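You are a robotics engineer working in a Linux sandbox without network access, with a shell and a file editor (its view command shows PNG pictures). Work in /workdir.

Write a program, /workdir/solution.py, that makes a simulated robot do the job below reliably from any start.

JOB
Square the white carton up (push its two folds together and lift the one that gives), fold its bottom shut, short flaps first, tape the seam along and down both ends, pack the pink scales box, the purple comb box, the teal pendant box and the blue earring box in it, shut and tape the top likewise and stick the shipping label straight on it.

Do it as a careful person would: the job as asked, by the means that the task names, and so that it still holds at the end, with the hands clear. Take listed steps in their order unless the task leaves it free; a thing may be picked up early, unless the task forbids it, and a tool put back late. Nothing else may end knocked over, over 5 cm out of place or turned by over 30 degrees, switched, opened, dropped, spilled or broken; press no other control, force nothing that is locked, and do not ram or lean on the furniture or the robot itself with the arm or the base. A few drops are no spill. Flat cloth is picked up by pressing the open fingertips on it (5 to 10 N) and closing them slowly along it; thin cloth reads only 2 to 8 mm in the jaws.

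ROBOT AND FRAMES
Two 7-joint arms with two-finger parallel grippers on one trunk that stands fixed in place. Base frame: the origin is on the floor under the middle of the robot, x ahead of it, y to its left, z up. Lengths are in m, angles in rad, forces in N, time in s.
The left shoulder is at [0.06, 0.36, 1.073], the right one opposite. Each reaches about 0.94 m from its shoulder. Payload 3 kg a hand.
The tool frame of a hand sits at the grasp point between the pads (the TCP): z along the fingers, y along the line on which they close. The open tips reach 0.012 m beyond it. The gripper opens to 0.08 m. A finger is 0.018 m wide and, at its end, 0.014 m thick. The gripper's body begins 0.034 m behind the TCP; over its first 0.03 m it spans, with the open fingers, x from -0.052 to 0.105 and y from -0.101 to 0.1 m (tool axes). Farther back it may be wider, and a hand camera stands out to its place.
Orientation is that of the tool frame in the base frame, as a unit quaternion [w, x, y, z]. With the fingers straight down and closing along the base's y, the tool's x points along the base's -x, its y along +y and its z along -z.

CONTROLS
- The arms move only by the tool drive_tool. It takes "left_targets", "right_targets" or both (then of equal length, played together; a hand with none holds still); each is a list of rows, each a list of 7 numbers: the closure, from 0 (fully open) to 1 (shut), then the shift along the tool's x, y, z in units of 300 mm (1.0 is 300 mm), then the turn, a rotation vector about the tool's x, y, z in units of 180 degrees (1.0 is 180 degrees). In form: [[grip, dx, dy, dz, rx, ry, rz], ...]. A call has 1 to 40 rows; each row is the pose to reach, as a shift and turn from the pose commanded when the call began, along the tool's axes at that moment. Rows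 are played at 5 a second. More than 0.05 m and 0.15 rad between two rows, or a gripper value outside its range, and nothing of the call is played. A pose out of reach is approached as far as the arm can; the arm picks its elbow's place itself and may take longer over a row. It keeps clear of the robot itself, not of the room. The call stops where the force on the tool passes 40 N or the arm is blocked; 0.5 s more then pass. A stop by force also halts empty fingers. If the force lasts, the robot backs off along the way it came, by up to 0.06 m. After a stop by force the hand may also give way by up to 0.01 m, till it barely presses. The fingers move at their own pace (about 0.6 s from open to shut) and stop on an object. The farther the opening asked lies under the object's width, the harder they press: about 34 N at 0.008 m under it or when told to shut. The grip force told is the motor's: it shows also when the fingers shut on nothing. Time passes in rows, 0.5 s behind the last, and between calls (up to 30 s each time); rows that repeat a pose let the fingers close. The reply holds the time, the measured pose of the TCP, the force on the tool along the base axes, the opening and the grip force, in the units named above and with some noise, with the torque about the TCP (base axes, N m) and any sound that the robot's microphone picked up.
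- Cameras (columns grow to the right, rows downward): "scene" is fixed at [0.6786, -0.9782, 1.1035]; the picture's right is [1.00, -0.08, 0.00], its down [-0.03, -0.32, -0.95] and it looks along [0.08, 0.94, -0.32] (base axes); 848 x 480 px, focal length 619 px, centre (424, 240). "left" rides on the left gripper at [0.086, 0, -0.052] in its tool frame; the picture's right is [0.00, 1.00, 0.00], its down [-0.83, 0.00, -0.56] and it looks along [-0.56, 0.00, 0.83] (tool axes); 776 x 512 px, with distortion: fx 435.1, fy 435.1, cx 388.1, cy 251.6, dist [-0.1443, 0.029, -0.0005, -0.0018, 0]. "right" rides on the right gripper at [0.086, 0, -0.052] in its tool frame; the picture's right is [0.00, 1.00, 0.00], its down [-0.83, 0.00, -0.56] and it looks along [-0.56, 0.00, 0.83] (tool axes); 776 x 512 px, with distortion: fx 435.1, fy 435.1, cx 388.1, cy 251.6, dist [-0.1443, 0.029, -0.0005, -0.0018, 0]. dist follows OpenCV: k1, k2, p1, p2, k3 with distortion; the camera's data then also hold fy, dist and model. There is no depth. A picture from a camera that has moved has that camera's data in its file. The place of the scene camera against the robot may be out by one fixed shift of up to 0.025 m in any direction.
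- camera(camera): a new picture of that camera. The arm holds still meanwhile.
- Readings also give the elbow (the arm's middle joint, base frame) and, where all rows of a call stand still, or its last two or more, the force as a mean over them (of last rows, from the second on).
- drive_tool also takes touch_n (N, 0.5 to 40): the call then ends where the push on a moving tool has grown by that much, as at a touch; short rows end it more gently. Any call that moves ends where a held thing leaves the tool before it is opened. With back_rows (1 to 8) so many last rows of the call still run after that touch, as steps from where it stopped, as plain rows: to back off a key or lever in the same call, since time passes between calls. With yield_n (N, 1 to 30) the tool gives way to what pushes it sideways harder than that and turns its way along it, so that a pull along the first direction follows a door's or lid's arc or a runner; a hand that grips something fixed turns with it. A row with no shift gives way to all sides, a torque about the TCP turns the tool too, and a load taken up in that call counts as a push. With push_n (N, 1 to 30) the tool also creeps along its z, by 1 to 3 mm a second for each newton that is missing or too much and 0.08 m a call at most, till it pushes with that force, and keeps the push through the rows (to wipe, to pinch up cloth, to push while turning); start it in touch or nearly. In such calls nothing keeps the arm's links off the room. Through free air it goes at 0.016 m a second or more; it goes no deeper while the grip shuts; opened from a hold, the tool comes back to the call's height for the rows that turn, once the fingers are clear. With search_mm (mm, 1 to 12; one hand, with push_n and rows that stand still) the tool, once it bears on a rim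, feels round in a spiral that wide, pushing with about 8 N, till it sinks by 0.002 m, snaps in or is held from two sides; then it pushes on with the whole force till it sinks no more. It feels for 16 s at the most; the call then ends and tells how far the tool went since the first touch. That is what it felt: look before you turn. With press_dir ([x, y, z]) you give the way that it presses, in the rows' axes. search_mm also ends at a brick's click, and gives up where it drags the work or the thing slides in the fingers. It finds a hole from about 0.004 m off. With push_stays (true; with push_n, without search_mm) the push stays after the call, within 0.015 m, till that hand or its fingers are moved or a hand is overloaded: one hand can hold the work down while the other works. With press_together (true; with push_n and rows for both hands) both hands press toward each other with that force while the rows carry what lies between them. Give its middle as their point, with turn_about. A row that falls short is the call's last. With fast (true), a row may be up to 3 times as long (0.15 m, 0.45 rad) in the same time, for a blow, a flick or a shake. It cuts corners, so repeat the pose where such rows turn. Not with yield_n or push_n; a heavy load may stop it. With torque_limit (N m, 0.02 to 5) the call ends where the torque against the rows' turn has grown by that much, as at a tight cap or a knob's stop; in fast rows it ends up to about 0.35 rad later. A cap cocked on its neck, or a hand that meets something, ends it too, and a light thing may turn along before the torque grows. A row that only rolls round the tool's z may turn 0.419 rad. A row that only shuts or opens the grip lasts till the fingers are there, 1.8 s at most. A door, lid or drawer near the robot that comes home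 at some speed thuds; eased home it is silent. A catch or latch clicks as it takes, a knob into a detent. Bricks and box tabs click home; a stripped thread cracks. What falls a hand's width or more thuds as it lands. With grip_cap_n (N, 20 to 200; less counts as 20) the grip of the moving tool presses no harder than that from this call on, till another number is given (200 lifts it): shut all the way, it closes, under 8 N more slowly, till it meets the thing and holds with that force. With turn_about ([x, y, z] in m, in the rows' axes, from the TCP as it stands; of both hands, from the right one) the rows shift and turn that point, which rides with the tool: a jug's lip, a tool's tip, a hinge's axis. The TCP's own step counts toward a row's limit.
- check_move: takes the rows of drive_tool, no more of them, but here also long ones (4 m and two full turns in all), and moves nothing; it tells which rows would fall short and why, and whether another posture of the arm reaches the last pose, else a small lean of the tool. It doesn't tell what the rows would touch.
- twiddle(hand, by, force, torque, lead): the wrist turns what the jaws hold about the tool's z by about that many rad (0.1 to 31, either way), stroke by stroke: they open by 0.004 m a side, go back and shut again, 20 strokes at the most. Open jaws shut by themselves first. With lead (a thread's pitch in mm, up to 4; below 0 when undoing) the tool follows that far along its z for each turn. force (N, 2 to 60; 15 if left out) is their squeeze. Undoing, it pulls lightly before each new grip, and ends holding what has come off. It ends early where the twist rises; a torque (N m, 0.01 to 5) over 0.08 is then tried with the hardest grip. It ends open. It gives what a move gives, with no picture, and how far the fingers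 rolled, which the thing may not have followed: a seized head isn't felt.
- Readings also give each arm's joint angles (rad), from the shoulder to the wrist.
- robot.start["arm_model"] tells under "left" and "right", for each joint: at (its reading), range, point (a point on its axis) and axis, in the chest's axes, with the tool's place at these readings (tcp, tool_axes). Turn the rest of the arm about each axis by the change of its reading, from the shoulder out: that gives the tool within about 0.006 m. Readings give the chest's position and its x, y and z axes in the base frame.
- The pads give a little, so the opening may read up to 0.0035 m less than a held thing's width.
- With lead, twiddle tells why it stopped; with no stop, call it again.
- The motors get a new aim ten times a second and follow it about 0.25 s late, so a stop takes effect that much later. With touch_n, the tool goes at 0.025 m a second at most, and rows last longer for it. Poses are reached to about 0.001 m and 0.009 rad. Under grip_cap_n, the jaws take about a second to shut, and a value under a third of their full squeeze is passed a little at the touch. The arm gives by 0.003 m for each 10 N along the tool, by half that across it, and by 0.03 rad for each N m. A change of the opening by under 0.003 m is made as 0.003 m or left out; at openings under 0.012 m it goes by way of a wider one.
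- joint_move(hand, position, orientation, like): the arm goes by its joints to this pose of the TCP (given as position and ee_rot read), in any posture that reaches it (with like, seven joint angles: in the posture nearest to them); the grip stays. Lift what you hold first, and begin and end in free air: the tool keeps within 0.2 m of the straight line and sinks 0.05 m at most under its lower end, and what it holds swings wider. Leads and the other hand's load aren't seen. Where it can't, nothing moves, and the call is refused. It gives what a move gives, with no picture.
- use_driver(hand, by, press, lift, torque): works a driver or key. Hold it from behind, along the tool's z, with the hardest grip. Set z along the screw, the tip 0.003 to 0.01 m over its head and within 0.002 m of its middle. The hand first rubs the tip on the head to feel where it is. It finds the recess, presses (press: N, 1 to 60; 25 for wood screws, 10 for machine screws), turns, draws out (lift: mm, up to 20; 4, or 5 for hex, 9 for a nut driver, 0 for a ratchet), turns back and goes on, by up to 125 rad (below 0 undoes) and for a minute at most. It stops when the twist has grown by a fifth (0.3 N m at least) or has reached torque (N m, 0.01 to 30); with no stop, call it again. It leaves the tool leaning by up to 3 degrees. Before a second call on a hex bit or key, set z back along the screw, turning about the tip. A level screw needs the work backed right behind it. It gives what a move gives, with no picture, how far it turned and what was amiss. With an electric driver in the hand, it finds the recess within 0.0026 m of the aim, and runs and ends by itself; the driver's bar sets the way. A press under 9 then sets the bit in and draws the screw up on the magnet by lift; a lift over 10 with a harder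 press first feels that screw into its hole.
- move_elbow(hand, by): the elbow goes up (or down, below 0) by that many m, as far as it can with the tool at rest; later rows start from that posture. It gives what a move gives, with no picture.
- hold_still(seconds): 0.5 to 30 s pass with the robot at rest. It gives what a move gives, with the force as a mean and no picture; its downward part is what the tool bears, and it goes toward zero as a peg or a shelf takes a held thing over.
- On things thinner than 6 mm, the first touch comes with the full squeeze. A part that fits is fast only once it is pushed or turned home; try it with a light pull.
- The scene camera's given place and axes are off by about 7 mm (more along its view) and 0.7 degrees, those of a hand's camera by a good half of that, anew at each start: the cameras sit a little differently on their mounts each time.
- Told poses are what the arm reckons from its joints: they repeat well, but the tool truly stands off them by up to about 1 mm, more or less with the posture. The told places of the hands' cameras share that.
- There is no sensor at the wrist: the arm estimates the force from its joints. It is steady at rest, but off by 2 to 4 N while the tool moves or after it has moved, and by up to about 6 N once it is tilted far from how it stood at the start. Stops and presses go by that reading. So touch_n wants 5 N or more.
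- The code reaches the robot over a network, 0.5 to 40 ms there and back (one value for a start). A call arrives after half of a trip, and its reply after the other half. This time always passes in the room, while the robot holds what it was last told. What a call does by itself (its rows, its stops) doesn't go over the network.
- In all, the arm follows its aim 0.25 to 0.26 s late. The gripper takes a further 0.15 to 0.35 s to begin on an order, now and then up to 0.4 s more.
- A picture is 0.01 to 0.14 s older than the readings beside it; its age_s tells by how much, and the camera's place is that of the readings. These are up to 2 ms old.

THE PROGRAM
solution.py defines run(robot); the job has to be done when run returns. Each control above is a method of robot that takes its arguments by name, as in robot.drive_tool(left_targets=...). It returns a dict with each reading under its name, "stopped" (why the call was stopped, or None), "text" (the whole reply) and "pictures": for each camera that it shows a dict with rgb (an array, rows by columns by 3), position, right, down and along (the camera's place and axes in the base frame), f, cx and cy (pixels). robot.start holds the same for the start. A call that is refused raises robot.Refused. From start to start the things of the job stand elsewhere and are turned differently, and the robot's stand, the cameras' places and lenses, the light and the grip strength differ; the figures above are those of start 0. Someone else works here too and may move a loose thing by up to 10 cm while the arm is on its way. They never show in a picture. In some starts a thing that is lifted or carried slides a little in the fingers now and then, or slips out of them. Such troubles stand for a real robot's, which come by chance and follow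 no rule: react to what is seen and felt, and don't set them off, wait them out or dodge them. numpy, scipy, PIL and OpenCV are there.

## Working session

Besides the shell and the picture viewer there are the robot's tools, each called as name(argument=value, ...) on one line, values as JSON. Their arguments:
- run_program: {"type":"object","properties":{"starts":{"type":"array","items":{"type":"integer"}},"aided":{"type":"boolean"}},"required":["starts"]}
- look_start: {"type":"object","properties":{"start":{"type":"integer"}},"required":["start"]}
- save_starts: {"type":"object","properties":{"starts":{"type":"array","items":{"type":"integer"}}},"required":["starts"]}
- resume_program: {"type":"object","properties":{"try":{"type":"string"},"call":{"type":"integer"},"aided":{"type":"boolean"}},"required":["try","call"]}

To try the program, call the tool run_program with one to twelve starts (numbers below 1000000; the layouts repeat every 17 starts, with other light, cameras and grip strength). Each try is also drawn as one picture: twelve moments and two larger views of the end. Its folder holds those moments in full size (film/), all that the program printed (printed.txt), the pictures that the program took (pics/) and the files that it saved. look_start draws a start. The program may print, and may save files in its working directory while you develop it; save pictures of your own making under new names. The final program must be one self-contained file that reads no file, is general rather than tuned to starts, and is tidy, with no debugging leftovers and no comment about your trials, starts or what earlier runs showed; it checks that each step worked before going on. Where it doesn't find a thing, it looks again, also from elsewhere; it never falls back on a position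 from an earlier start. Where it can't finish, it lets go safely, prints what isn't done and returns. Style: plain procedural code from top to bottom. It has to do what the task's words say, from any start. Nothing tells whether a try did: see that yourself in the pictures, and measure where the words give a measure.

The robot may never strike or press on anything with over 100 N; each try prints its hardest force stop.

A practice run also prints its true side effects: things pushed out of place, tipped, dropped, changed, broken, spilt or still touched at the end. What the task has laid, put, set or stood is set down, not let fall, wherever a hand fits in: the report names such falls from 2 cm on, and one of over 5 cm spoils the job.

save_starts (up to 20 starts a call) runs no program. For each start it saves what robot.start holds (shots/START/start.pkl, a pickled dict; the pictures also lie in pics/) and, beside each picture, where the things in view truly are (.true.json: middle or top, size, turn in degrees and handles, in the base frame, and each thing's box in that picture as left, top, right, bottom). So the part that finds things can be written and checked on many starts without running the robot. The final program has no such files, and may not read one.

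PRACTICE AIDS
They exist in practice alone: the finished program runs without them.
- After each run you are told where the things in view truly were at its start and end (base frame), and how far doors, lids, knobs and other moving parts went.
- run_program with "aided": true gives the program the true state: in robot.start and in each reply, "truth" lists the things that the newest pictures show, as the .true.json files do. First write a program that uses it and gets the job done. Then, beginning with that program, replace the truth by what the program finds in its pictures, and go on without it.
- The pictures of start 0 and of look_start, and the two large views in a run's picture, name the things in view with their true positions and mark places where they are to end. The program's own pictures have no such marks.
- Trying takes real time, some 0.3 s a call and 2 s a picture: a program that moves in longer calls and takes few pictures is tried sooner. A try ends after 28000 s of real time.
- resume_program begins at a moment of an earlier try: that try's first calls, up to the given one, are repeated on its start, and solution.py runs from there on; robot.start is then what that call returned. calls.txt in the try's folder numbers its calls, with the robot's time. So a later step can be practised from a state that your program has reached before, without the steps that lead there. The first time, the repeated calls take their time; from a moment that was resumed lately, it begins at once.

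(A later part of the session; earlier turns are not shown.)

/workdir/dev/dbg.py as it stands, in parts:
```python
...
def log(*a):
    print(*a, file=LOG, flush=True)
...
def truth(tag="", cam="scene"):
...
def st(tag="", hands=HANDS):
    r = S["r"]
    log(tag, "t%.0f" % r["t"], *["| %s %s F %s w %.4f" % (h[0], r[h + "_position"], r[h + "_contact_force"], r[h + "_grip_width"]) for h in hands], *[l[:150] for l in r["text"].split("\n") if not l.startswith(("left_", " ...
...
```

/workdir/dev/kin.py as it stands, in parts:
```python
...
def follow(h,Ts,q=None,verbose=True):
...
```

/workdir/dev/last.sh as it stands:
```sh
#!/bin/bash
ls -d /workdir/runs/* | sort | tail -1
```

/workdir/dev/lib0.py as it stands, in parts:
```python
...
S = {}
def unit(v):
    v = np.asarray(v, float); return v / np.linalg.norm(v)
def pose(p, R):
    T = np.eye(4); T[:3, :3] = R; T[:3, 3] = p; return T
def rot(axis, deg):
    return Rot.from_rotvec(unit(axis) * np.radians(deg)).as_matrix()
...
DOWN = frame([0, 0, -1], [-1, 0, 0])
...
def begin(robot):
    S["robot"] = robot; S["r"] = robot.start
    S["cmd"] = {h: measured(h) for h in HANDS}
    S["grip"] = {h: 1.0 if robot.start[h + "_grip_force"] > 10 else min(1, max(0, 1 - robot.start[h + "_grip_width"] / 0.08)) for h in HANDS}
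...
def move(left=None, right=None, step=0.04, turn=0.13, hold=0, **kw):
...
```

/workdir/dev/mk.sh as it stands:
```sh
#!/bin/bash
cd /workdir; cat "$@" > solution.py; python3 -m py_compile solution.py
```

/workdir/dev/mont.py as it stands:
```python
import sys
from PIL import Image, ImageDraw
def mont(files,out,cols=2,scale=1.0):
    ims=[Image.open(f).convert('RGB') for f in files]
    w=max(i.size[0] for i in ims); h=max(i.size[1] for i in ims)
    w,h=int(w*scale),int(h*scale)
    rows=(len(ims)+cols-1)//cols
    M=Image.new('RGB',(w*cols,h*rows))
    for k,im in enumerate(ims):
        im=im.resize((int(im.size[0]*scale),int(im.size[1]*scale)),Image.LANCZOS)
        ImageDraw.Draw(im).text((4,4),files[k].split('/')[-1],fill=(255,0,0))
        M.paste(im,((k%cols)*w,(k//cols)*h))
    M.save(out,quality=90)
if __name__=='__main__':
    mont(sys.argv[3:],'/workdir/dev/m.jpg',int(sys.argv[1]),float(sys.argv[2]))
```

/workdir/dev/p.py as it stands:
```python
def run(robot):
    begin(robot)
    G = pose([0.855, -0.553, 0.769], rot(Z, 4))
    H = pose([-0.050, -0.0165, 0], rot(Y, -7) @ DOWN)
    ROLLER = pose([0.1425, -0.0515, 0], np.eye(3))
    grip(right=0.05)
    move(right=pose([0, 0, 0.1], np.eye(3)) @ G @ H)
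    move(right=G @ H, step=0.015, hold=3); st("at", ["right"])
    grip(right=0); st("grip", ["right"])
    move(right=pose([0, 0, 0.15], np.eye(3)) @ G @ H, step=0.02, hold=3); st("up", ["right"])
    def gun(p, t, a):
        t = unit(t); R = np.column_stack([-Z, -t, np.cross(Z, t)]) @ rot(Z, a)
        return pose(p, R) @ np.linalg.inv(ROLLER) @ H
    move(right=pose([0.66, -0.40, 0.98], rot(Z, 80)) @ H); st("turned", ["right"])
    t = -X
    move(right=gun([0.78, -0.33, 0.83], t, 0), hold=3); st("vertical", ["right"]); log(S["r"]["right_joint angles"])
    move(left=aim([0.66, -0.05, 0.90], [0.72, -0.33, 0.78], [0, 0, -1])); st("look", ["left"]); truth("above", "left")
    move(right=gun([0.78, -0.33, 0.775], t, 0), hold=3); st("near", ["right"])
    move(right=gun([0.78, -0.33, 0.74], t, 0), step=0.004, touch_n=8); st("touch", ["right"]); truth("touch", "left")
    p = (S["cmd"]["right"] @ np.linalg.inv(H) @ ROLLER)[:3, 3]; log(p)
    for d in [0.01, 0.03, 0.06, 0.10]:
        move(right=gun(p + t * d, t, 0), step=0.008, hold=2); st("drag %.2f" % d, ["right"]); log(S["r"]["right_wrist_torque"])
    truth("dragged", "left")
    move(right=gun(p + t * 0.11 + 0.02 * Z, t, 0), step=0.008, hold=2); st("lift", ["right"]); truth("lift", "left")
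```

View /workdir/dev/m.jpg

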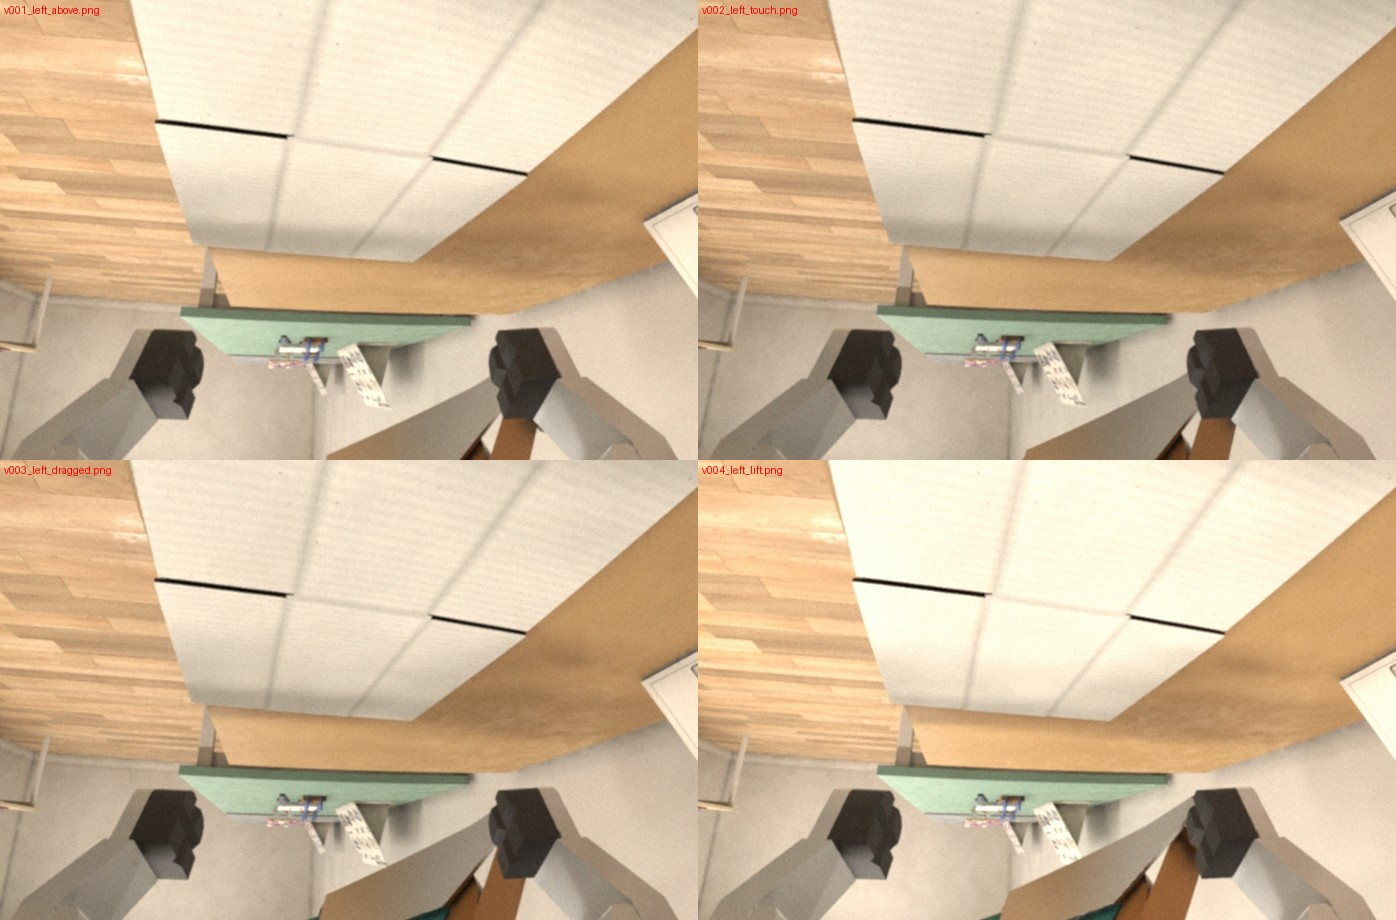

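```bash
cd /workdir; cat > dev/t.py <<'E'
import sys; sys.path.insert(0,'/workdir/dev')
from lib0 import *
import kin
X,Y,Z=np.eye(3)
G = pose([0.855, -0.553, 0.769], rot(Z, 4))
H = pose([-0.050, -0.0165, 0], rot(Y, -7) @ DOWN)
ROLLER = pose([0.1425, -0.0515, 0], np.eye(3))
def gun(p, t, a):
    t = unit(t); R = np.column_stack([-Z, -t, np.cross(Z, t)]) @ rot(Z, a)
    return pose(p, R) @ np.linalg.inv(ROLLER) @ H
for psi in [90,60,30,0]:
  t=rot(Z,psi)@Y; c=np.array([0.69,-0.17,0])
  for top in [0.84,0.925]:
    print('psi',psi,top)
    kin.follow('right',[pose([0.66,-0.45,1.0],rot(Z,-80))@H, gun(c+Z*(top+0.05),t,0),gun(c-t*0.131+Z*(top-0.05),t,30),gun(c-t*0.131+Z*(top-0.05),t,0),gun(c+t*0.131+Z*(top+0.01),t,0),gun(c+t*0.131+Z*(top-0.06),t,-35),gun(c+t*0.131+Z*(top-0.06),t,35)][:7])
E
python3 dev/t.py | cut -c7-
```

```text
 0.84
[ 0.635 -0.404  1.   ] err 0.000 worst 0.000 [-0.06  0.15  0.01  2.08 -0.15  0.89  1.44] margin 0.63 j7
[ 0.725 -0.17   1.082] err 0.000 worst 0.000 [-0.24  0.54  0.29  1.65  1.35  1.42  0.99] margin 1.09 j7
[ 0.755 -0.17   0.974] err 0.000 worst 0.000 [-0.23  0.77  0.3   1.55  1.37  1.33  0.33] margin 0.96 j2
[ 0.856 -0.17   0.982] err 0.000 worst 0.000 [-0.11  1.24  0.24  0.71  1.24  1.47  1.22] margin 0.48 j2
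[ 0.594 -0.17   1.042] err 0.000 worst 0.000 [-0.31  0.25  0.32  2.17  1.43  1.43  0.75] margin 0.87 j4
[ 0.698 -0.17   0.918] err 0.000 worst 0.000 [-0.23  0.8   0.26  1.65  1.3   1.43  1.35] margin 0.73 j7
[ 0.477 -0.17   0.958] err 0.000 worst 0.000 [-0.37  0.17  0.36  2.55  1.55  1.4  -0.18] margin 0.48 j4
 0.925
[ 0.635 -0.404  1.   ] err 0.000 worst 0.000 [-0.06  0.15  0.01  2.08 -0.15  0.89  1.44] margin 0.63 j7
[ 0.725 -0.17   1.168] err 0.000 worst 0.000 [-0.21  0.43  0.25  1.61  1.37  1.46  1.12] margin 0.95 j7
[ 0.755 -0.17   1.059] err 0.000 worst 0.000 [-0.21  0.63  0.26  1.57  1.4   1.37  0.45] margin 1.10 j2
[ 0.856 -0.17   1.068] err 0.000 worst 0.000 [-0.1   1.11  0.21  0.75  1.27  1.49  1.31] margin 0.62 j2
[ 0.594 -0.17   1.128] err 0.000 worst 0.000 [-0.28  0.1   0.27  2.14  1.45  1.49  0.91] margin 0.89 j4
[ 0.698 -0.17   1.003] err 0.000 worst 0.000 [-0.22  0.63  0.24  1.7   1.33  1.47  1.45] margin 0.63 j7
[ 0.477 -0.17   1.043] err 0.000 worst 0.000 [-0.31 -0.08  0.29  2.59  1.57  1.48  0.02] margin 0.45 j4
 0.84
[ 0.635 -0.404  1.   ] err 0.000 worst 0.000 [-0.06  0.15  0.01  2.08 -0.15  0.89  1.44] margin 0.63 j7
[ 0.72  -0.188  1.082] err 0.000 worst 0.000 [-0.18  0.28  0.27  2.01  1.85  1.    0.8 ] margin 1.02 j5
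[ 0.746 -0.203  0.974] err 0.000 worst 0.000 [-0.18  0.52  0.25  1.93  1.94  1.01  0.06] margin 0.92 j5
[ 0.834 -0.253  0.982] err 0.000 worst 0.000 [-0.22  0.75  0.23  1.54  1.68  1.04  0.83] margin 0.98 j2
[ 0.607 -0.122  1.042] err 0.000 worst 0.000 [-0.23  0.09  0.46  2.36  2.1   0.99  0.57] margin 0.67 j4
[ 0.697 -0.174  0.918] err 0.000 worst 0.000 [-0.31  0.61  0.4   2.01  1.84  1.06  1.08] margin 1.00 j7
[ 0.506 -0.064  0.958] err 0.000 worst 0.000 [-0.19  0.13  0.61  2.6   2.51  1.07 -0.42] margin 0.36 j5
 0.925
[ 0.635 -0.404  1.   ] err 0.000 worst 0.000 [-0.06  0.15  0.01  2.08 -0.15  0.89  1.44] margin 0.63 j7
[ 0.72  -0.188  1.168] err 0.000 worst 0.000 [-0.12  0.15  0.21  1.98  1.78  0.98  0.98] margin 1.06 j4
[ 0.746 -0.203  1.059] err 0.000 worst 0.000 [-0.13  0.36  0.2   1.95  1.91  0.99  0.22] margin 0.95 j5
[ 0.834 -0.253  1.068] err 0.000 worst 0.000 [-0.18  0.61  0.18  1.56  1.67  1.04  0.96] margin 1.11 j7
[ 0.607 -0.122  1.128] err 0.000 worst 0.000 [-0.12 -0.09  0.36  2.34  2.03  0.94  0.79] margin 0.70 j4
[ 0.697 -0.174  1.003] err 0.000 worst 0.000 [-0.21  0.4   0.3   2.06  1.86  1.08  1.24] margin 0.84 j7
[ 0.506 -0.064  1.043] err 0.000 worst 0.000 [-0.03 -0.15  0.49  2.62  2.48  0.96 -0.17] margin 0.38 j5
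 0.84
[ 0.635 -0.404  1.   ] err 0.000 worst 0.000 [-0.06  0.15  0.01  2.08 -0.15  0.89  1.44] margin 0.63 j7
[ 0.707 -0.2    1.082] err 0.000 worst 0.000 [-0.04  0.14  0.24  2.14  2.59  0.64  0.38] margin 0.27 j5
[ 0.723 -0.226  0.974] err 0.000 worst 0.000 [-0.01  0.36  0.15  2.15  2.7   0.85 -0.32] margin 0.16 j5
[ 0.773 -0.314  0.982] err 0.000 worst 0.000 [-0.21  0.46  0.2   1.97  2.36  0.82  0.42] margin 0.50 j5
[ 0.642 -0.087  1.042] err 0.056 worst 0.056 [ 1.92  0.71 -1.56  2.3   2.86  0.85  0.89] margin 0.01 j5
[ 0.694 -0.177  0.918] err 0.000 worst 0.000 [ 0.97  0.61 -0.77  2.23  2.8   1.17  1.15] margin 0.06 j5
[0.584 0.014 0.958] err 0.069 worst 0.128 [-0.75  1.26  1.22  2.3   2.75  1.05 -1.58] margin 0.11 j5
 0.925
[ 0.635 -0.404  1.   ] err 0.000 worst 0.000 [-0.06  0.15  0.01  2.08 -0.15  0.89  1.44] margin 0.63 j7
[ 0.707 -0.2    1.168] err 0.000 worst 0.000 [0.03 0.03 0.19 2.07 2.47 0.49 0.57] margin 0.39 j5
[ 0.723 -0.226  1.059] err 0.000 worst 0.000 [ 0.03  0.2   0.13  2.13  2.66  0.7  -0.2 ] margin 0.21 j5
[ 0.773 -0.314  1.068] err 0.000 worst 0.000 [-0.14  0.3   0.13  1.97  2.29  0.73  0.58] margin 0.57 j5
[ 0.642 -0.087  1.128] err 0.016 worst 0.016 [ 0.63  0.01 -0.21  2.16  2.81  0.48  0.28] margin 0.05 j5
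[ 0.694 -0.177  1.003] err 0.000 worst 0.000 [ 0.47  0.27 -0.27  2.22  2.63  0.89  0.98] margin 0.23 j5
[0.584 0.014 1.043] err 0.062 worst 0.062 [ 2.07  1.08 -1.52  2.15  2.7   0.46  0.86] margin 0.16 j5
0.84
[ 0.635 -0.404  1.   ] err 0.000 worst 0.000 [-0.06  0.15  0.01  2.08 -0.15  0.89  1.44] margin 0.63 j7
[ 0.69  -0.205  1.082] err 0.000 worst 0.000 [ 1.71  1.47 -1.58  2.13  2.86  0.42  1.72] margin 0.00 j5
[ 0.69  -0.235  0.974] err 0.053 worst 0.053 [ 1.64  1.44 -1.43  2.09  2.84  0.35  1.22] margin 0.02 j5
[ 0.69  -0.336  0.982] err 0.498 worst 0.498 [-0.35 -0.53  0.37  2.48  2.85  0.94  0.7 ] margin 0.02 j5
[ 0.69  -0.074  1.042] err 0.000 worst 0.063 [-1.41 -1.56  1.65  1.83  2.78  0.11  1.93] margin 0.08 j5
[ 0.69  -0.178  0.918] err 0.137 worst 0.150 [-2.12 -0.61  2.19  2.2   2.82  0.94  1.3 ] margin 0.04 j5
[0.69  0.043 0.958] err 0.000 worst 0.083 [-1.62 -1.58  1.91  1.27  2.48 -0.4   1.59] margin 0.15 j2
0.925
[ 0.635 -0.404  1.   ] err 0.000 worst 0.000 [-0.06  0.15  0.01  2.08 -0.15  0.89  1.44] margin 0.63 j7
[ 0.69  -0.205  1.168] err 0.000 worst 0.000 [ 1.73  1.21 -1.67  2.07  2.67  0.35  1.64] margin 0.19 j5
[ 0.69  -0.235  1.059] err 0.005 worst 0.005 [ 1.68  1.66 -1.56  2.15  2.86  0.43  1.37] margin 0.00 j5
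[ 0.69  -0.336  1.068] err 0.013 worst 0.018 [ 1.56  1.37 -1.59  2.3   2.86  0.73  1.58] margin 0.00 j5
[ 0.69  -0.074  1.128] err 0.000 worst 0.002 [ 1.72  1.25 -1.52  1.79  2.76  0.04  1.65] margin 0.10 j5
[ 0.69  -0.178  1.003] err 0.090 worst 0.090 [ 1.49  0.69 -1.29  2.13  2.86  0.56  1.41] margin 0.00 j5
[0.69  0.043 1.043] err 0.000 worst 0.000 [ 1.54  1.37 -1.21  1.34  2.38 -0.4   1.5 ] margin 0.18 j6
```

```bash
cd /workdir
sed -i 's/rot(Z, 80)/rot(Z, -80)/; s/aim(\[0.66, -0.05, 0.90\], \[0.72, -0.33, 0.78\], \[0, 0, -1\])/aim([0.66, -0.04, 0.90], [0.72, -0.33, 0.80], [0, 0, -1])/' dev/p.py; dev/mk.sh dev/lib0.py dev/dbg.py dev/p.py
```

```text
(no output)
```

run_program(starts=[0], aided=true)

```text
start 0: the program ran to its end; ended at 32 s after 19 calls; force stops 0; side effects: parcel gun is still touched; picture: runs/011_start0/film.png
truly, at the start (base frame, m): white carton middle [0.72, -0.217, 0.742], turned -93.0 degrees; pink scales box middle [0.696, -0.006, 0.756], turned -88.0 degrees; white carton inside top [0.676, -0.215, 0.828], turned -93.0 degrees; purple comb box middle [0.782, 0.021, 0.752], turned -83.0 degrees; teal pendant box middle [0.607, 0.011, 0.754], turned -93.0 degrees; blue earring box middle [0.684, 0.168, 0.755], turned 101.0 degrees; shipping label middle [0.897, 0.11, 0.815], turned -62.0 degrees; white carton front bottom flap middle [0.627, -0.213, 0.742], turned to 0.0 degrees (shut 90.0, open 0.0); white carton left bottom flap middle [0.632, -0.178, 0.749], turned to 0.0 degrees (shut 90.0, open 0.0); white carton back bottom flap middle [0.619, -0.382, 0.752], turned to 0.0 degrees (shut 90.0, open 0.0); white carton right bottom flap middle [0.621, -0.418, 0.745], turned to -0.0 degrees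 (shut 90.0, open 0.0); white carton left wall middle [0.722, -0.182, 0.749], turned to 2.0 degrees (shut 90.0, open 0.0); white carton back wall middle [0.713, -0.387, 0.752], turned to 178.0 degrees (shut 90.0, open 0.0); white carton right wall middle [0.711, -0.422, 0.745], turned to 2.0 degrees (shut 90.0, open 0.0); white carton left top flap middle [0.812, -0.186, 0.749], turned to 0.0 degrees (shut 90.0, open 0.0); white carton front top flap middle [0.814, -0.221, 0.742], turned to 0.0 degrees (shut 90.0, open 0.0)
truly, at the end (base frame, m): white carton inside top [0.676, -0.215, 0.828], turned -93.0 degrees; teal pendant box middle [0.607, 0.011, 0.754], turned -93.0 degrees; shipping label middle [0.897, 0.11, 0.815], turned -62.0 degrees; teal tape gun middle [0.721, -0.331, 0.926], turned -14.0 degrees; white carton left wall middle [0.722, -0.182, 0.749], turned to 2.0 degrees (shut 90.0, open 0.0); white carton left bottom flap middle [0.632, -0.178, 0.749], turned to 0.0 degrees (shut 90.0, open 0.0); white carton front bottom flap middle [0.627, -0.213, 0.742], turned to 0.0 degrees (shut 90.0, open 0.0); white carton left top flap middle [0.812, -0.186, 0.749], turned to 0.0 degrees (shut 90.0, open 0.0); white carton front top flap middle [0.814, -0.221, 0.742], turned to 0.0 degrees (shut 90.0, open 0.0); white carton back wall middle [0.713, -0.387, 0.752], turned to 178.0 degrees (shut 90.0, open 0.0); white carton back bottom flap middle [0.619, -0.382, 0.752], turned to 0.0 degrees (shut 90.0, open 0.0); white carton right wall middle [0.711, -0.422, 0.745], turned to 2.0 degrees (shut 90.0, open 0.0); white carton back top flap middle [0.806, -0.391, 0.751], turned to 0.4 degrees (shut 90.0, open 0.0); white carton right bottom flap middle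 [0.621, -0.418, 0.745], turned to -0.0 degrees (shut 90.0, open 0.0); white carton right top flap middle [0.801, -0.426, 0.745], turned to -0.1 degrees (shut 90.0, open 0.0); label feeder middle [0.92, 0.122, 0.777], turned -62.0 degrees
truly, parts that move: white carton front bottom flap turns from 90 (shut) to 0 (open) degrees: 0 at the start, 0 to 0 on the way, 0 at the end; white carton left bottom flap turns from 90 (shut) to 0 (open) degrees: 0 at the start, 0 to 0 on the way, 0 at the end; white carton back bottom flap turns from 90 (shut) to 0 (open) degrees: 0 at the start, 0 to 0 on the way, 0 at the end; white carton right bottom flap turns from 90 (shut) to 0 (open) degrees: -0 at the start, -0 to -0 on the way, -0 at the end; white carton left wall turns from 90 (shut) to 0 (open) degrees: 2 at the start, 2 to 2 on the way, 2 at the end; white carton back wall turns from 90 (shut) to 0 (open) degrees: 178 at the start, 178 to 178 on the way, 178 at the end; white carton right wall turns from 90 (shut) to 0 (open) degrees: 2 at the start, 2 to 2 on the way, 2 at the end; white carton left top flap turns from 90 (shut) to 0 (open) degrees: 0 at the start, 0 to 0 on the way, 0 at the end
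```

```bash
cd /workdir; R=$(dev/last.sh); cat $R/log.txt | cut -c1-200;  tail -12 $R/calls.txt | tr '\n' ';'; python3 dev/mont.py 2 0.9 $R/v*.png
```

```text
at t7 | r [0.8059, -0.5723, 0.7686] F [-0.9, -0.4, -1.4] w 0.0500
grip t8 | r [0.8057, -0.5723, 0.7686] F [-1.3, -1.1, -0.9] w 0.0220
up t11 | r [0.8062, -0.5727, 0.9183] F [0.6, 1.0, -7.4] w 0.0220
turned t14 | r [0.6344, -0.3537, 0.9795] F [-0.7, -0.3, -6.4] w 0.0220
vertical t17 | r [0.8153, -0.3298, 1.0223] F [-1.6, 0.6, -6.3] w 0.0220
[-0.298, 1.023, 0.101, 0.972, 1.276, 1.703, 1.122]
look t20 | l [0.6806, -0.1369, 0.9106] F [-4.6, -0.1, -0.4] w 0.0800
  #1 above [0.72, -0.217, 0.742] yaw -93.0 tilt 0 Bt=0.0 Bw=178.0 fb=0.0 ft=0.0 lb=0.0 lt=0.0 lw=2.0 rt=-0.0 gun [0.832, -0.331, 0.971] -89.0 90
near t22 | r [0.815, -0.33, 0.9671] F [-3.1, -1.4, -5.3] w 0.0220
touch t24 | r [0.8156, -0.3295, 0.9577] F [-3.9, -2.3, -4.0] w 0.0220 stopped in row 5 (right hand): the force on the tool changed by as much as was asked; the commanded pose now lies on the row's lin
  #2 touch [0.72, -0.217, 0.742] yaw -93.0 tilt 0 Bt=0.4 Bw=178.0 fb=0.0 ft=0.0 lb=0.0 lt=0.0 lw=2.0 rt=-0.1 gun [0.833, -0.33, 0.907] 172.0 90
[ 0.77985521 -0.32940526  0.76533693]
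drag 0.01 t25 | r [0.8041, -0.3299, 0.9577] F [-2.3, -0.3, -3.8] w 0.0220
[0.15, 0.17, -0.23]
drag 0.03 t27 | r [0.7837, -0.3299, 0.9578] F [-2.6, -0.1, -3.3] w 0.0220
[0.42, -0.01, -0.31]
drag 0.06 t28 | r [0.7543, -0.3299, 0.9579] F [-1.2, -0.8, -1.1] w 0.0220
[0.17, -0.05, -0.06]
drag 0.10 t30 | r [0.7138, -0.3297, 0.9577] F [-2.9, -1.2, -2.4] w 0.0220
[0.19, 0.06, -0.18]
  #3 dragged [0.72, -0.217, 0.742] yaw -93.0 tilt 0 Bb=0.0 Bw=178.0 fb=0.0 ft=0.0 lb=0.0 lt=0.0 lw=2.0 rw=2.0 gun [0.731, -0.33, 0.907] -180.0 90
lift t32 | r [0.704, -0.33, 0.9768] F [-1.5, 1.0, -8.6] w 0.0220
  #4 lift [0.72, -0.217, 0.742] yaw -93.0 tilt 0 Bb=0.0 Bw=178.0 fb=0.0 ft=0.0 lb=0.0 lt=0.0 lw=2.0 rw=2.0 gun [0.721, -0.331, 0.926] -14.0 90
8 20.5 s drive_tool;9 20.6 s camera;10 22.2 s drive_tool;11 23.8 s drive_tool;12 23.8 s camera;13 25.2 s drive_tool;14 26.7 s drive_tool;15 28.5 s drive_tool;16 30.4 s drive_tool;17 30.4 s camera;18 32.0 s drive_tool;19 32.0 s camera;
```

View /workdir/dev/m.jpg

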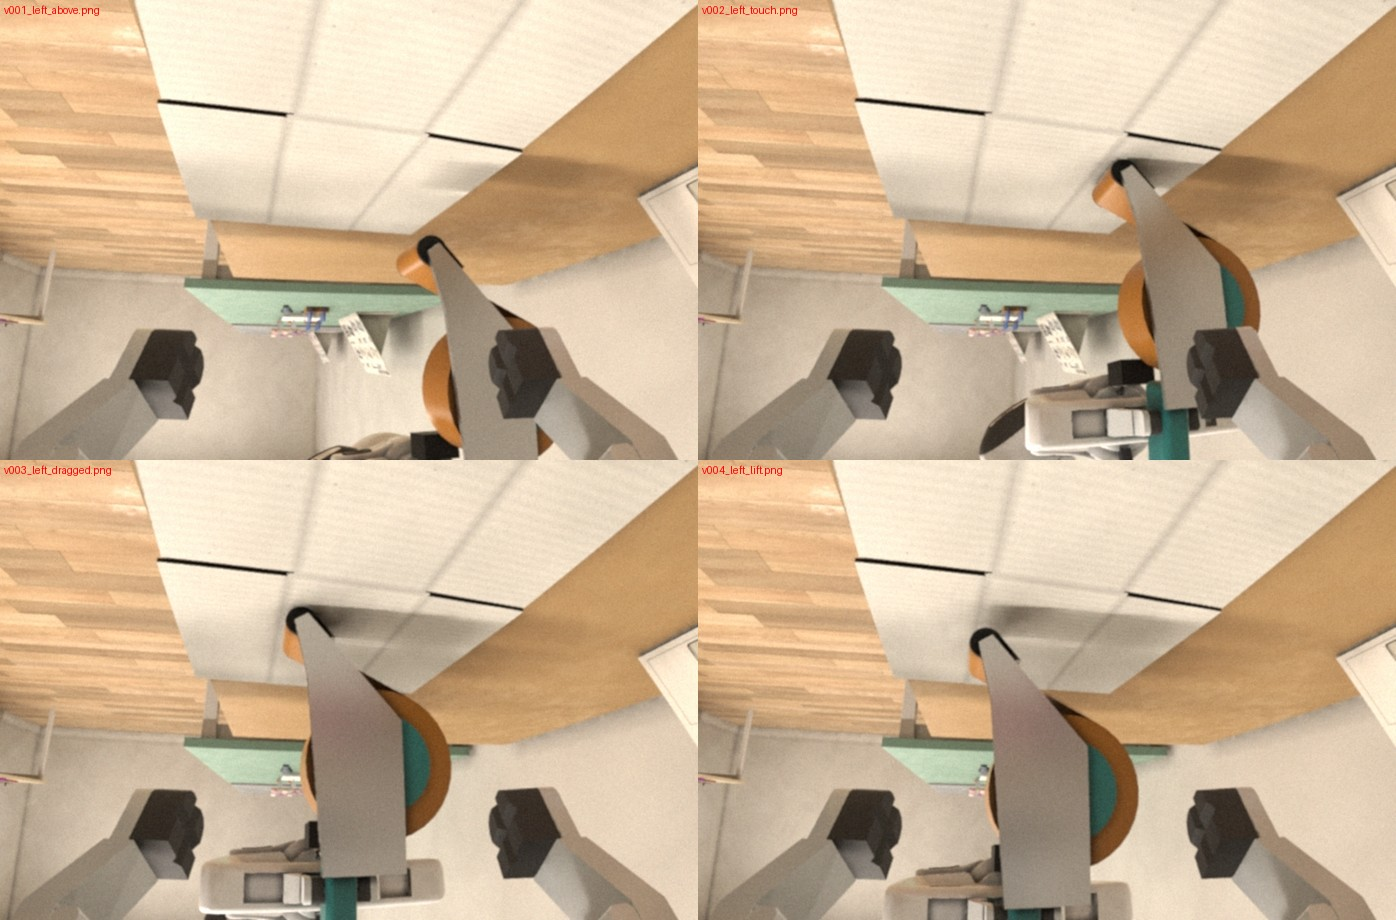

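```bash
cd /workdir; python3 - <<'E'
s=open('/workdir/dev/mont.py').read()
s=s.replace("        im=im.resize(","        if 'FLIP' in os.environ and 'scene' not in files[k]: im=im.rotate(180)\n        im=im.resize(").replace("import sys","import sys,os")
open('/workdir/dev/mont.py','w').write(s)
E
cat > dev/p.py <<'E'
def run(robot):
    begin(robot)
    H = pose([-0.050, -0.0165, 0], rot(Y, -7) @ DOWN)
    ROLLER = pose([0.1425, -0.0515, 0], np.eye(3))
    def gun(p, t, a):
        t = unit(t); R = np.column_stack([-Z, -t, np.cross(Z, t)]) @ rot(Z, a)
        return pose(p, R) @ np.linalg.inv(ROLLER) @ H
    t = -X
    def s(tag): st(tag, ["right"]); log("      ", S["r"]["right_wrist_torque"])
    move(right=gun([0.76, -0.33, 0.775], t, 0), hold=3); s("near")
    for z in [0.764, 0.763, 0.762, 0.761, 0.760]:
        move(right=gun([0.76, -0.33, z], t, 0), hold=3, step=0.004); s("z %.3f" % z)
    for x in [0.75, 0.73, 0.70]:
        move(right=gun([x, -0.33, z], t, 0), hold=3, step=0.006); s("x %.3f" % x)
    truth("dragged", "left")
    for a in [-15, -30, -36]:
        move(right=gun([x, -0.33, z], t, a), hold=3, turn=0.05); s("a %d" % a)
    move(right=gun([0.66, -0.33, z], t, a), hold=3, step=0.006); s("x")
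    truth("dragged2", "left")
E
dev/mk.sh dev/lib0.py dev/dbg.py dev/p.py
```

```text
(no output)
```

resume_program(try="011_start0", call=10, aided=true)

```text
start 0: the program ran to its end; ended at 44 s after 15 calls; force stops 0; side effects: parcel gun is still touched; picture: runs/012_start0/film.png
truly, at the start (base frame, m): white carton middle [0.72, -0.217, 0.742], turned -93.0 degrees; pink scales box middle [0.696, -0.006, 0.756], turned -88.0 degrees; white carton inside top [0.676, -0.215, 0.828], turned -93.0 degrees; purple comb box middle [0.782, 0.021, 0.752], turned -83.0 degrees; teal pendant box middle [0.607, 0.011, 0.754], turned -93.0 degrees; blue earring box middle [0.684, 0.168, 0.755], turned 101.0 degrees; shipping label middle [0.897, 0.11, 0.815], turned -62.0 degrees; white carton front bottom flap middle [0.627, -0.213, 0.742], turned to 0.0 degrees (shut 90.0, open 0.0); white carton left bottom flap middle [0.632, -0.178, 0.749], turned to 0.0 degrees (shut 90.0, open 0.0); white carton back bottom flap middle [0.619, -0.382, 0.752], turned to 0.0 degrees (shut 90.0, open 0.0); white carton right bottom flap middle [0.621, -0.418, 0.745], turned to -0.0 degrees (shut 90.0, open 0.0); white carton left wall middle [0.722, -0.182, 0.749], turned to 2.0 degrees (shut 90.0, open 0.0); white carton back wall middle [0.713, -0.387, 0.752], turned to 178.0 degrees (shut 90.0, open 0.0); white carton right wall middle [0.711, -0.422, 0.745], turned to 2.0 degrees (shut 90.0, open 0.0); white carton left top flap middle [0.812, -0.186, 0.749], turned to 0.0 degrees (shut 90.0, open 0.0); white carton front top flap middle [0.814, -0.221, 0.742], turned to 0.0 degrees (shut 90.0, open 0.0)
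truly, at the end (base frame, m): white carton inside top [0.676, -0.215, 0.828], turned -93.0 degrees; teal pendant box middle [0.607, 0.011, 0.754], turned -93.0 degrees; shipping label middle [0.897, 0.11, 0.815], turned -62.0 degrees; teal tape gun middle [0.768, -0.33, 0.858], turned -180.0 degrees; white carton back top flap middle [0.806, -0.391, 0.752], turned to 0.0 degrees (shut 90.0, open 0.0); white carton left wall middle [0.722, -0.182, 0.749], turned to 2.0 degrees (shut 90.0, open 0.0); white carton left bottom flap middle [0.632, -0.178, 0.749], turned to 0.0 degrees (shut 90.0, open 0.0); white carton back wall middle [0.713, -0.387, 0.752], turned to 178.0 degrees (shut 90.0, open 0.0); white carton right top flap middle [0.801, -0.426, 0.745], turned to -0.0 degrees (shut 90.0, open 0.0); white carton front bottom flap middle [0.627, -0.213, 0.742], turned to 0.0 degrees (shut 90.0, open 0.0); white carton right wall middle [0.711, -0.422, 0.745], turned to 2.0 degrees (shut 90.0, open 0.0); white carton front top flap middle [0.814, -0.221, 0.742], turned to 0.0 degrees (shut 90.0, open 0.0); white carton left top flap middle [0.812, -0.186, 0.749], turned to 0.0 degrees (shut 90.0, open 0.0); white carton back bottom flap middle [0.619, -0.382, 0.751], turned to 0.4 degrees (shut 90.0, open 0.0); white carton right bottom flap middle [0.621, -0.418, 0.745], turned to -0.0 degrees (shut 90.0, open 0.0); label feeder middle [0.92, 0.122, 0.777], turned -62.0 degrees
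truly, parts that move: white carton front bottom flap turns from 90 (shut) to 0 (open) degrees: 0 at the start, 0 to 0 on the way, 0 at the end; white carton left bottom flap turns from 90 (shut) to 0 (open) degrees: 0 at the start, 0 to 0 on the way, 0 at the end; white carton back bottom flap turns from 90 (shut) to 0 (open) degrees: 0 at the start, 0 to 0.4 on the way, 0.4 at the end; white carton right bottom flap turns from 90 (shut) to 0 (open) degrees: -0 at the start, -0 to -0 on the way, -0 at the end; white carton left wall turns from 90 (shut) to 0 (open) degrees: 2 at the start, 2 to 2 on the way, 2 at the end; white carton back wall turns from 90 (shut) to 0 (open) degrees: 178 at the start, 178 to 178 on the way, 178 at the end; white carton right wall turns from 90 (shut) to 0 (open) degrees: 2 at the start, 2 to 2 on the way, 2 at the end; white carton left top flap turns from 90 (shut) to 0 (open) degrees: 0 at the start, 0 to 0 on the way, 0 at the end
```

```bash
cd /workdir; R=$(dev/last.sh); cat $R/log.txt | cut -c1-200;  tail -12 $R/calls.txt | tr '\n' ';'; FLIP=1 python3 dev/mont.py 2 0.9 $R/v*.png
```

```text
near t24 | r [0.7951, -0.33, 0.9671] F [-3.1, -1.9, -8.2] w 0.0220
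       [0.25, -0.08, -0.24]
z 0.764 t25 | r [0.7951, -0.3301, 0.9576] F [-0.7, 0.5, -1.4] w 0.0220
       [0.23, 0.04, 0.06]
z 0.763 t27 | r [0.7953, -0.3301, 0.9575] F [-0.5, 0.3, 0.5] w 0.0220
       [0.22, 0.07, 0.03]
z 0.762 t28 | r [0.7953, -0.3301, 0.9575] F [-0.5, 0.3, 0.6] w 0.0220
       [0.25, 0.07, 0.07]
z 0.761 t29 | r [0.7956, -0.3301, 0.9575] F [-0.9, 0.7, 2.5] w 0.0220
       [0.18, 0.16, 0.05]
z 0.760 t31 | r [0.7955, -0.33, 0.9574] F [-2.1, -0.4, 6.6] w 0.0220
       [0.11, 0.22, -0.19]
x 0.750 t32 | r [0.7857, -0.33, 0.9578] F [-2.2, 1.0, 6.3] w 0.0220
       [0.22, 0.18, -0.34]
x 0.730 t34 | r [0.7659, -0.3302, 0.9578] F [-1.3, -2.6, 5.2] w 0.0220
       [0.41, 0.18, -0.26]
x 0.700 t36 | r [0.7362, -0.33, 0.9579] F [-1.2, -1.8, 6.5] w 0.0220
       [0.3, 0.22, -0.14]
  #1 dragged [0.72, -0.217, 0.742] yaw -93.0 tilt 0 Bt=0.0 Bw=178.0 fb=0.0 ft=0.0 lb=0.0 lt=0.0 lw=2.0 rw=2.0 gun [0.753, -0.331, 0.907] -179.0 90
a -15 t39 | r [0.7836, -0.3308, 0.94] F [-2.4, -0.5, 4.5] w 0.0221
       [-0.07, 0.69, -0.02]
a -30 t40 | r [0.818, -0.33, 0.916] F [-1.4, -1.5, 0.8] w 0.0221 right hand out of reach, approached as far as the arm can: row 6 (row 6: the arm is stretched; short by 0.009 m and 0.035 rad)
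       [-0.04, 0.79, 0.14]
a -36 t41 | r [0.818, -0.33, 0.916] F [-1.2, -1.5, 1.3] w 0.0221 right hand out of reach, approached as far as the arm can: row 1 (row 1: the arm is stretched; short by 0.007 m and 0.035 rad)
       [-0.04, 0.82, 0.11]
x t44 | r [0.78, -0.3299, 0.9106] F [-2.4, -0.6, 4.7] w 0.0226
       [0.18, 0.98, -0.19]
  #2 dragged2 [0.72, -0.217, 0.742] yaw -93.0 tilt 0 Bt=0.0 Bw=178.0 fb=0.0 ft=0.0 lb=0.0 lw=2.0 rt=-0.0 rw=2.0 gun [0.768, -0.33, 0.858] -180.0 90
14 27.9 s drive_tool;15 29.3 s drive_tool;16 30.6 s drive_tool;17 32.1 s drive_tool;18 34.1 s drive_tool;19 36.2 s drive_tool;20 36.2 s camera;21 38.6 s drive_tool;22 40.4 s drive_tool;23 41.1 s drive_tool;24 43.7 s drive_tool;25 43.7 s camera;
```

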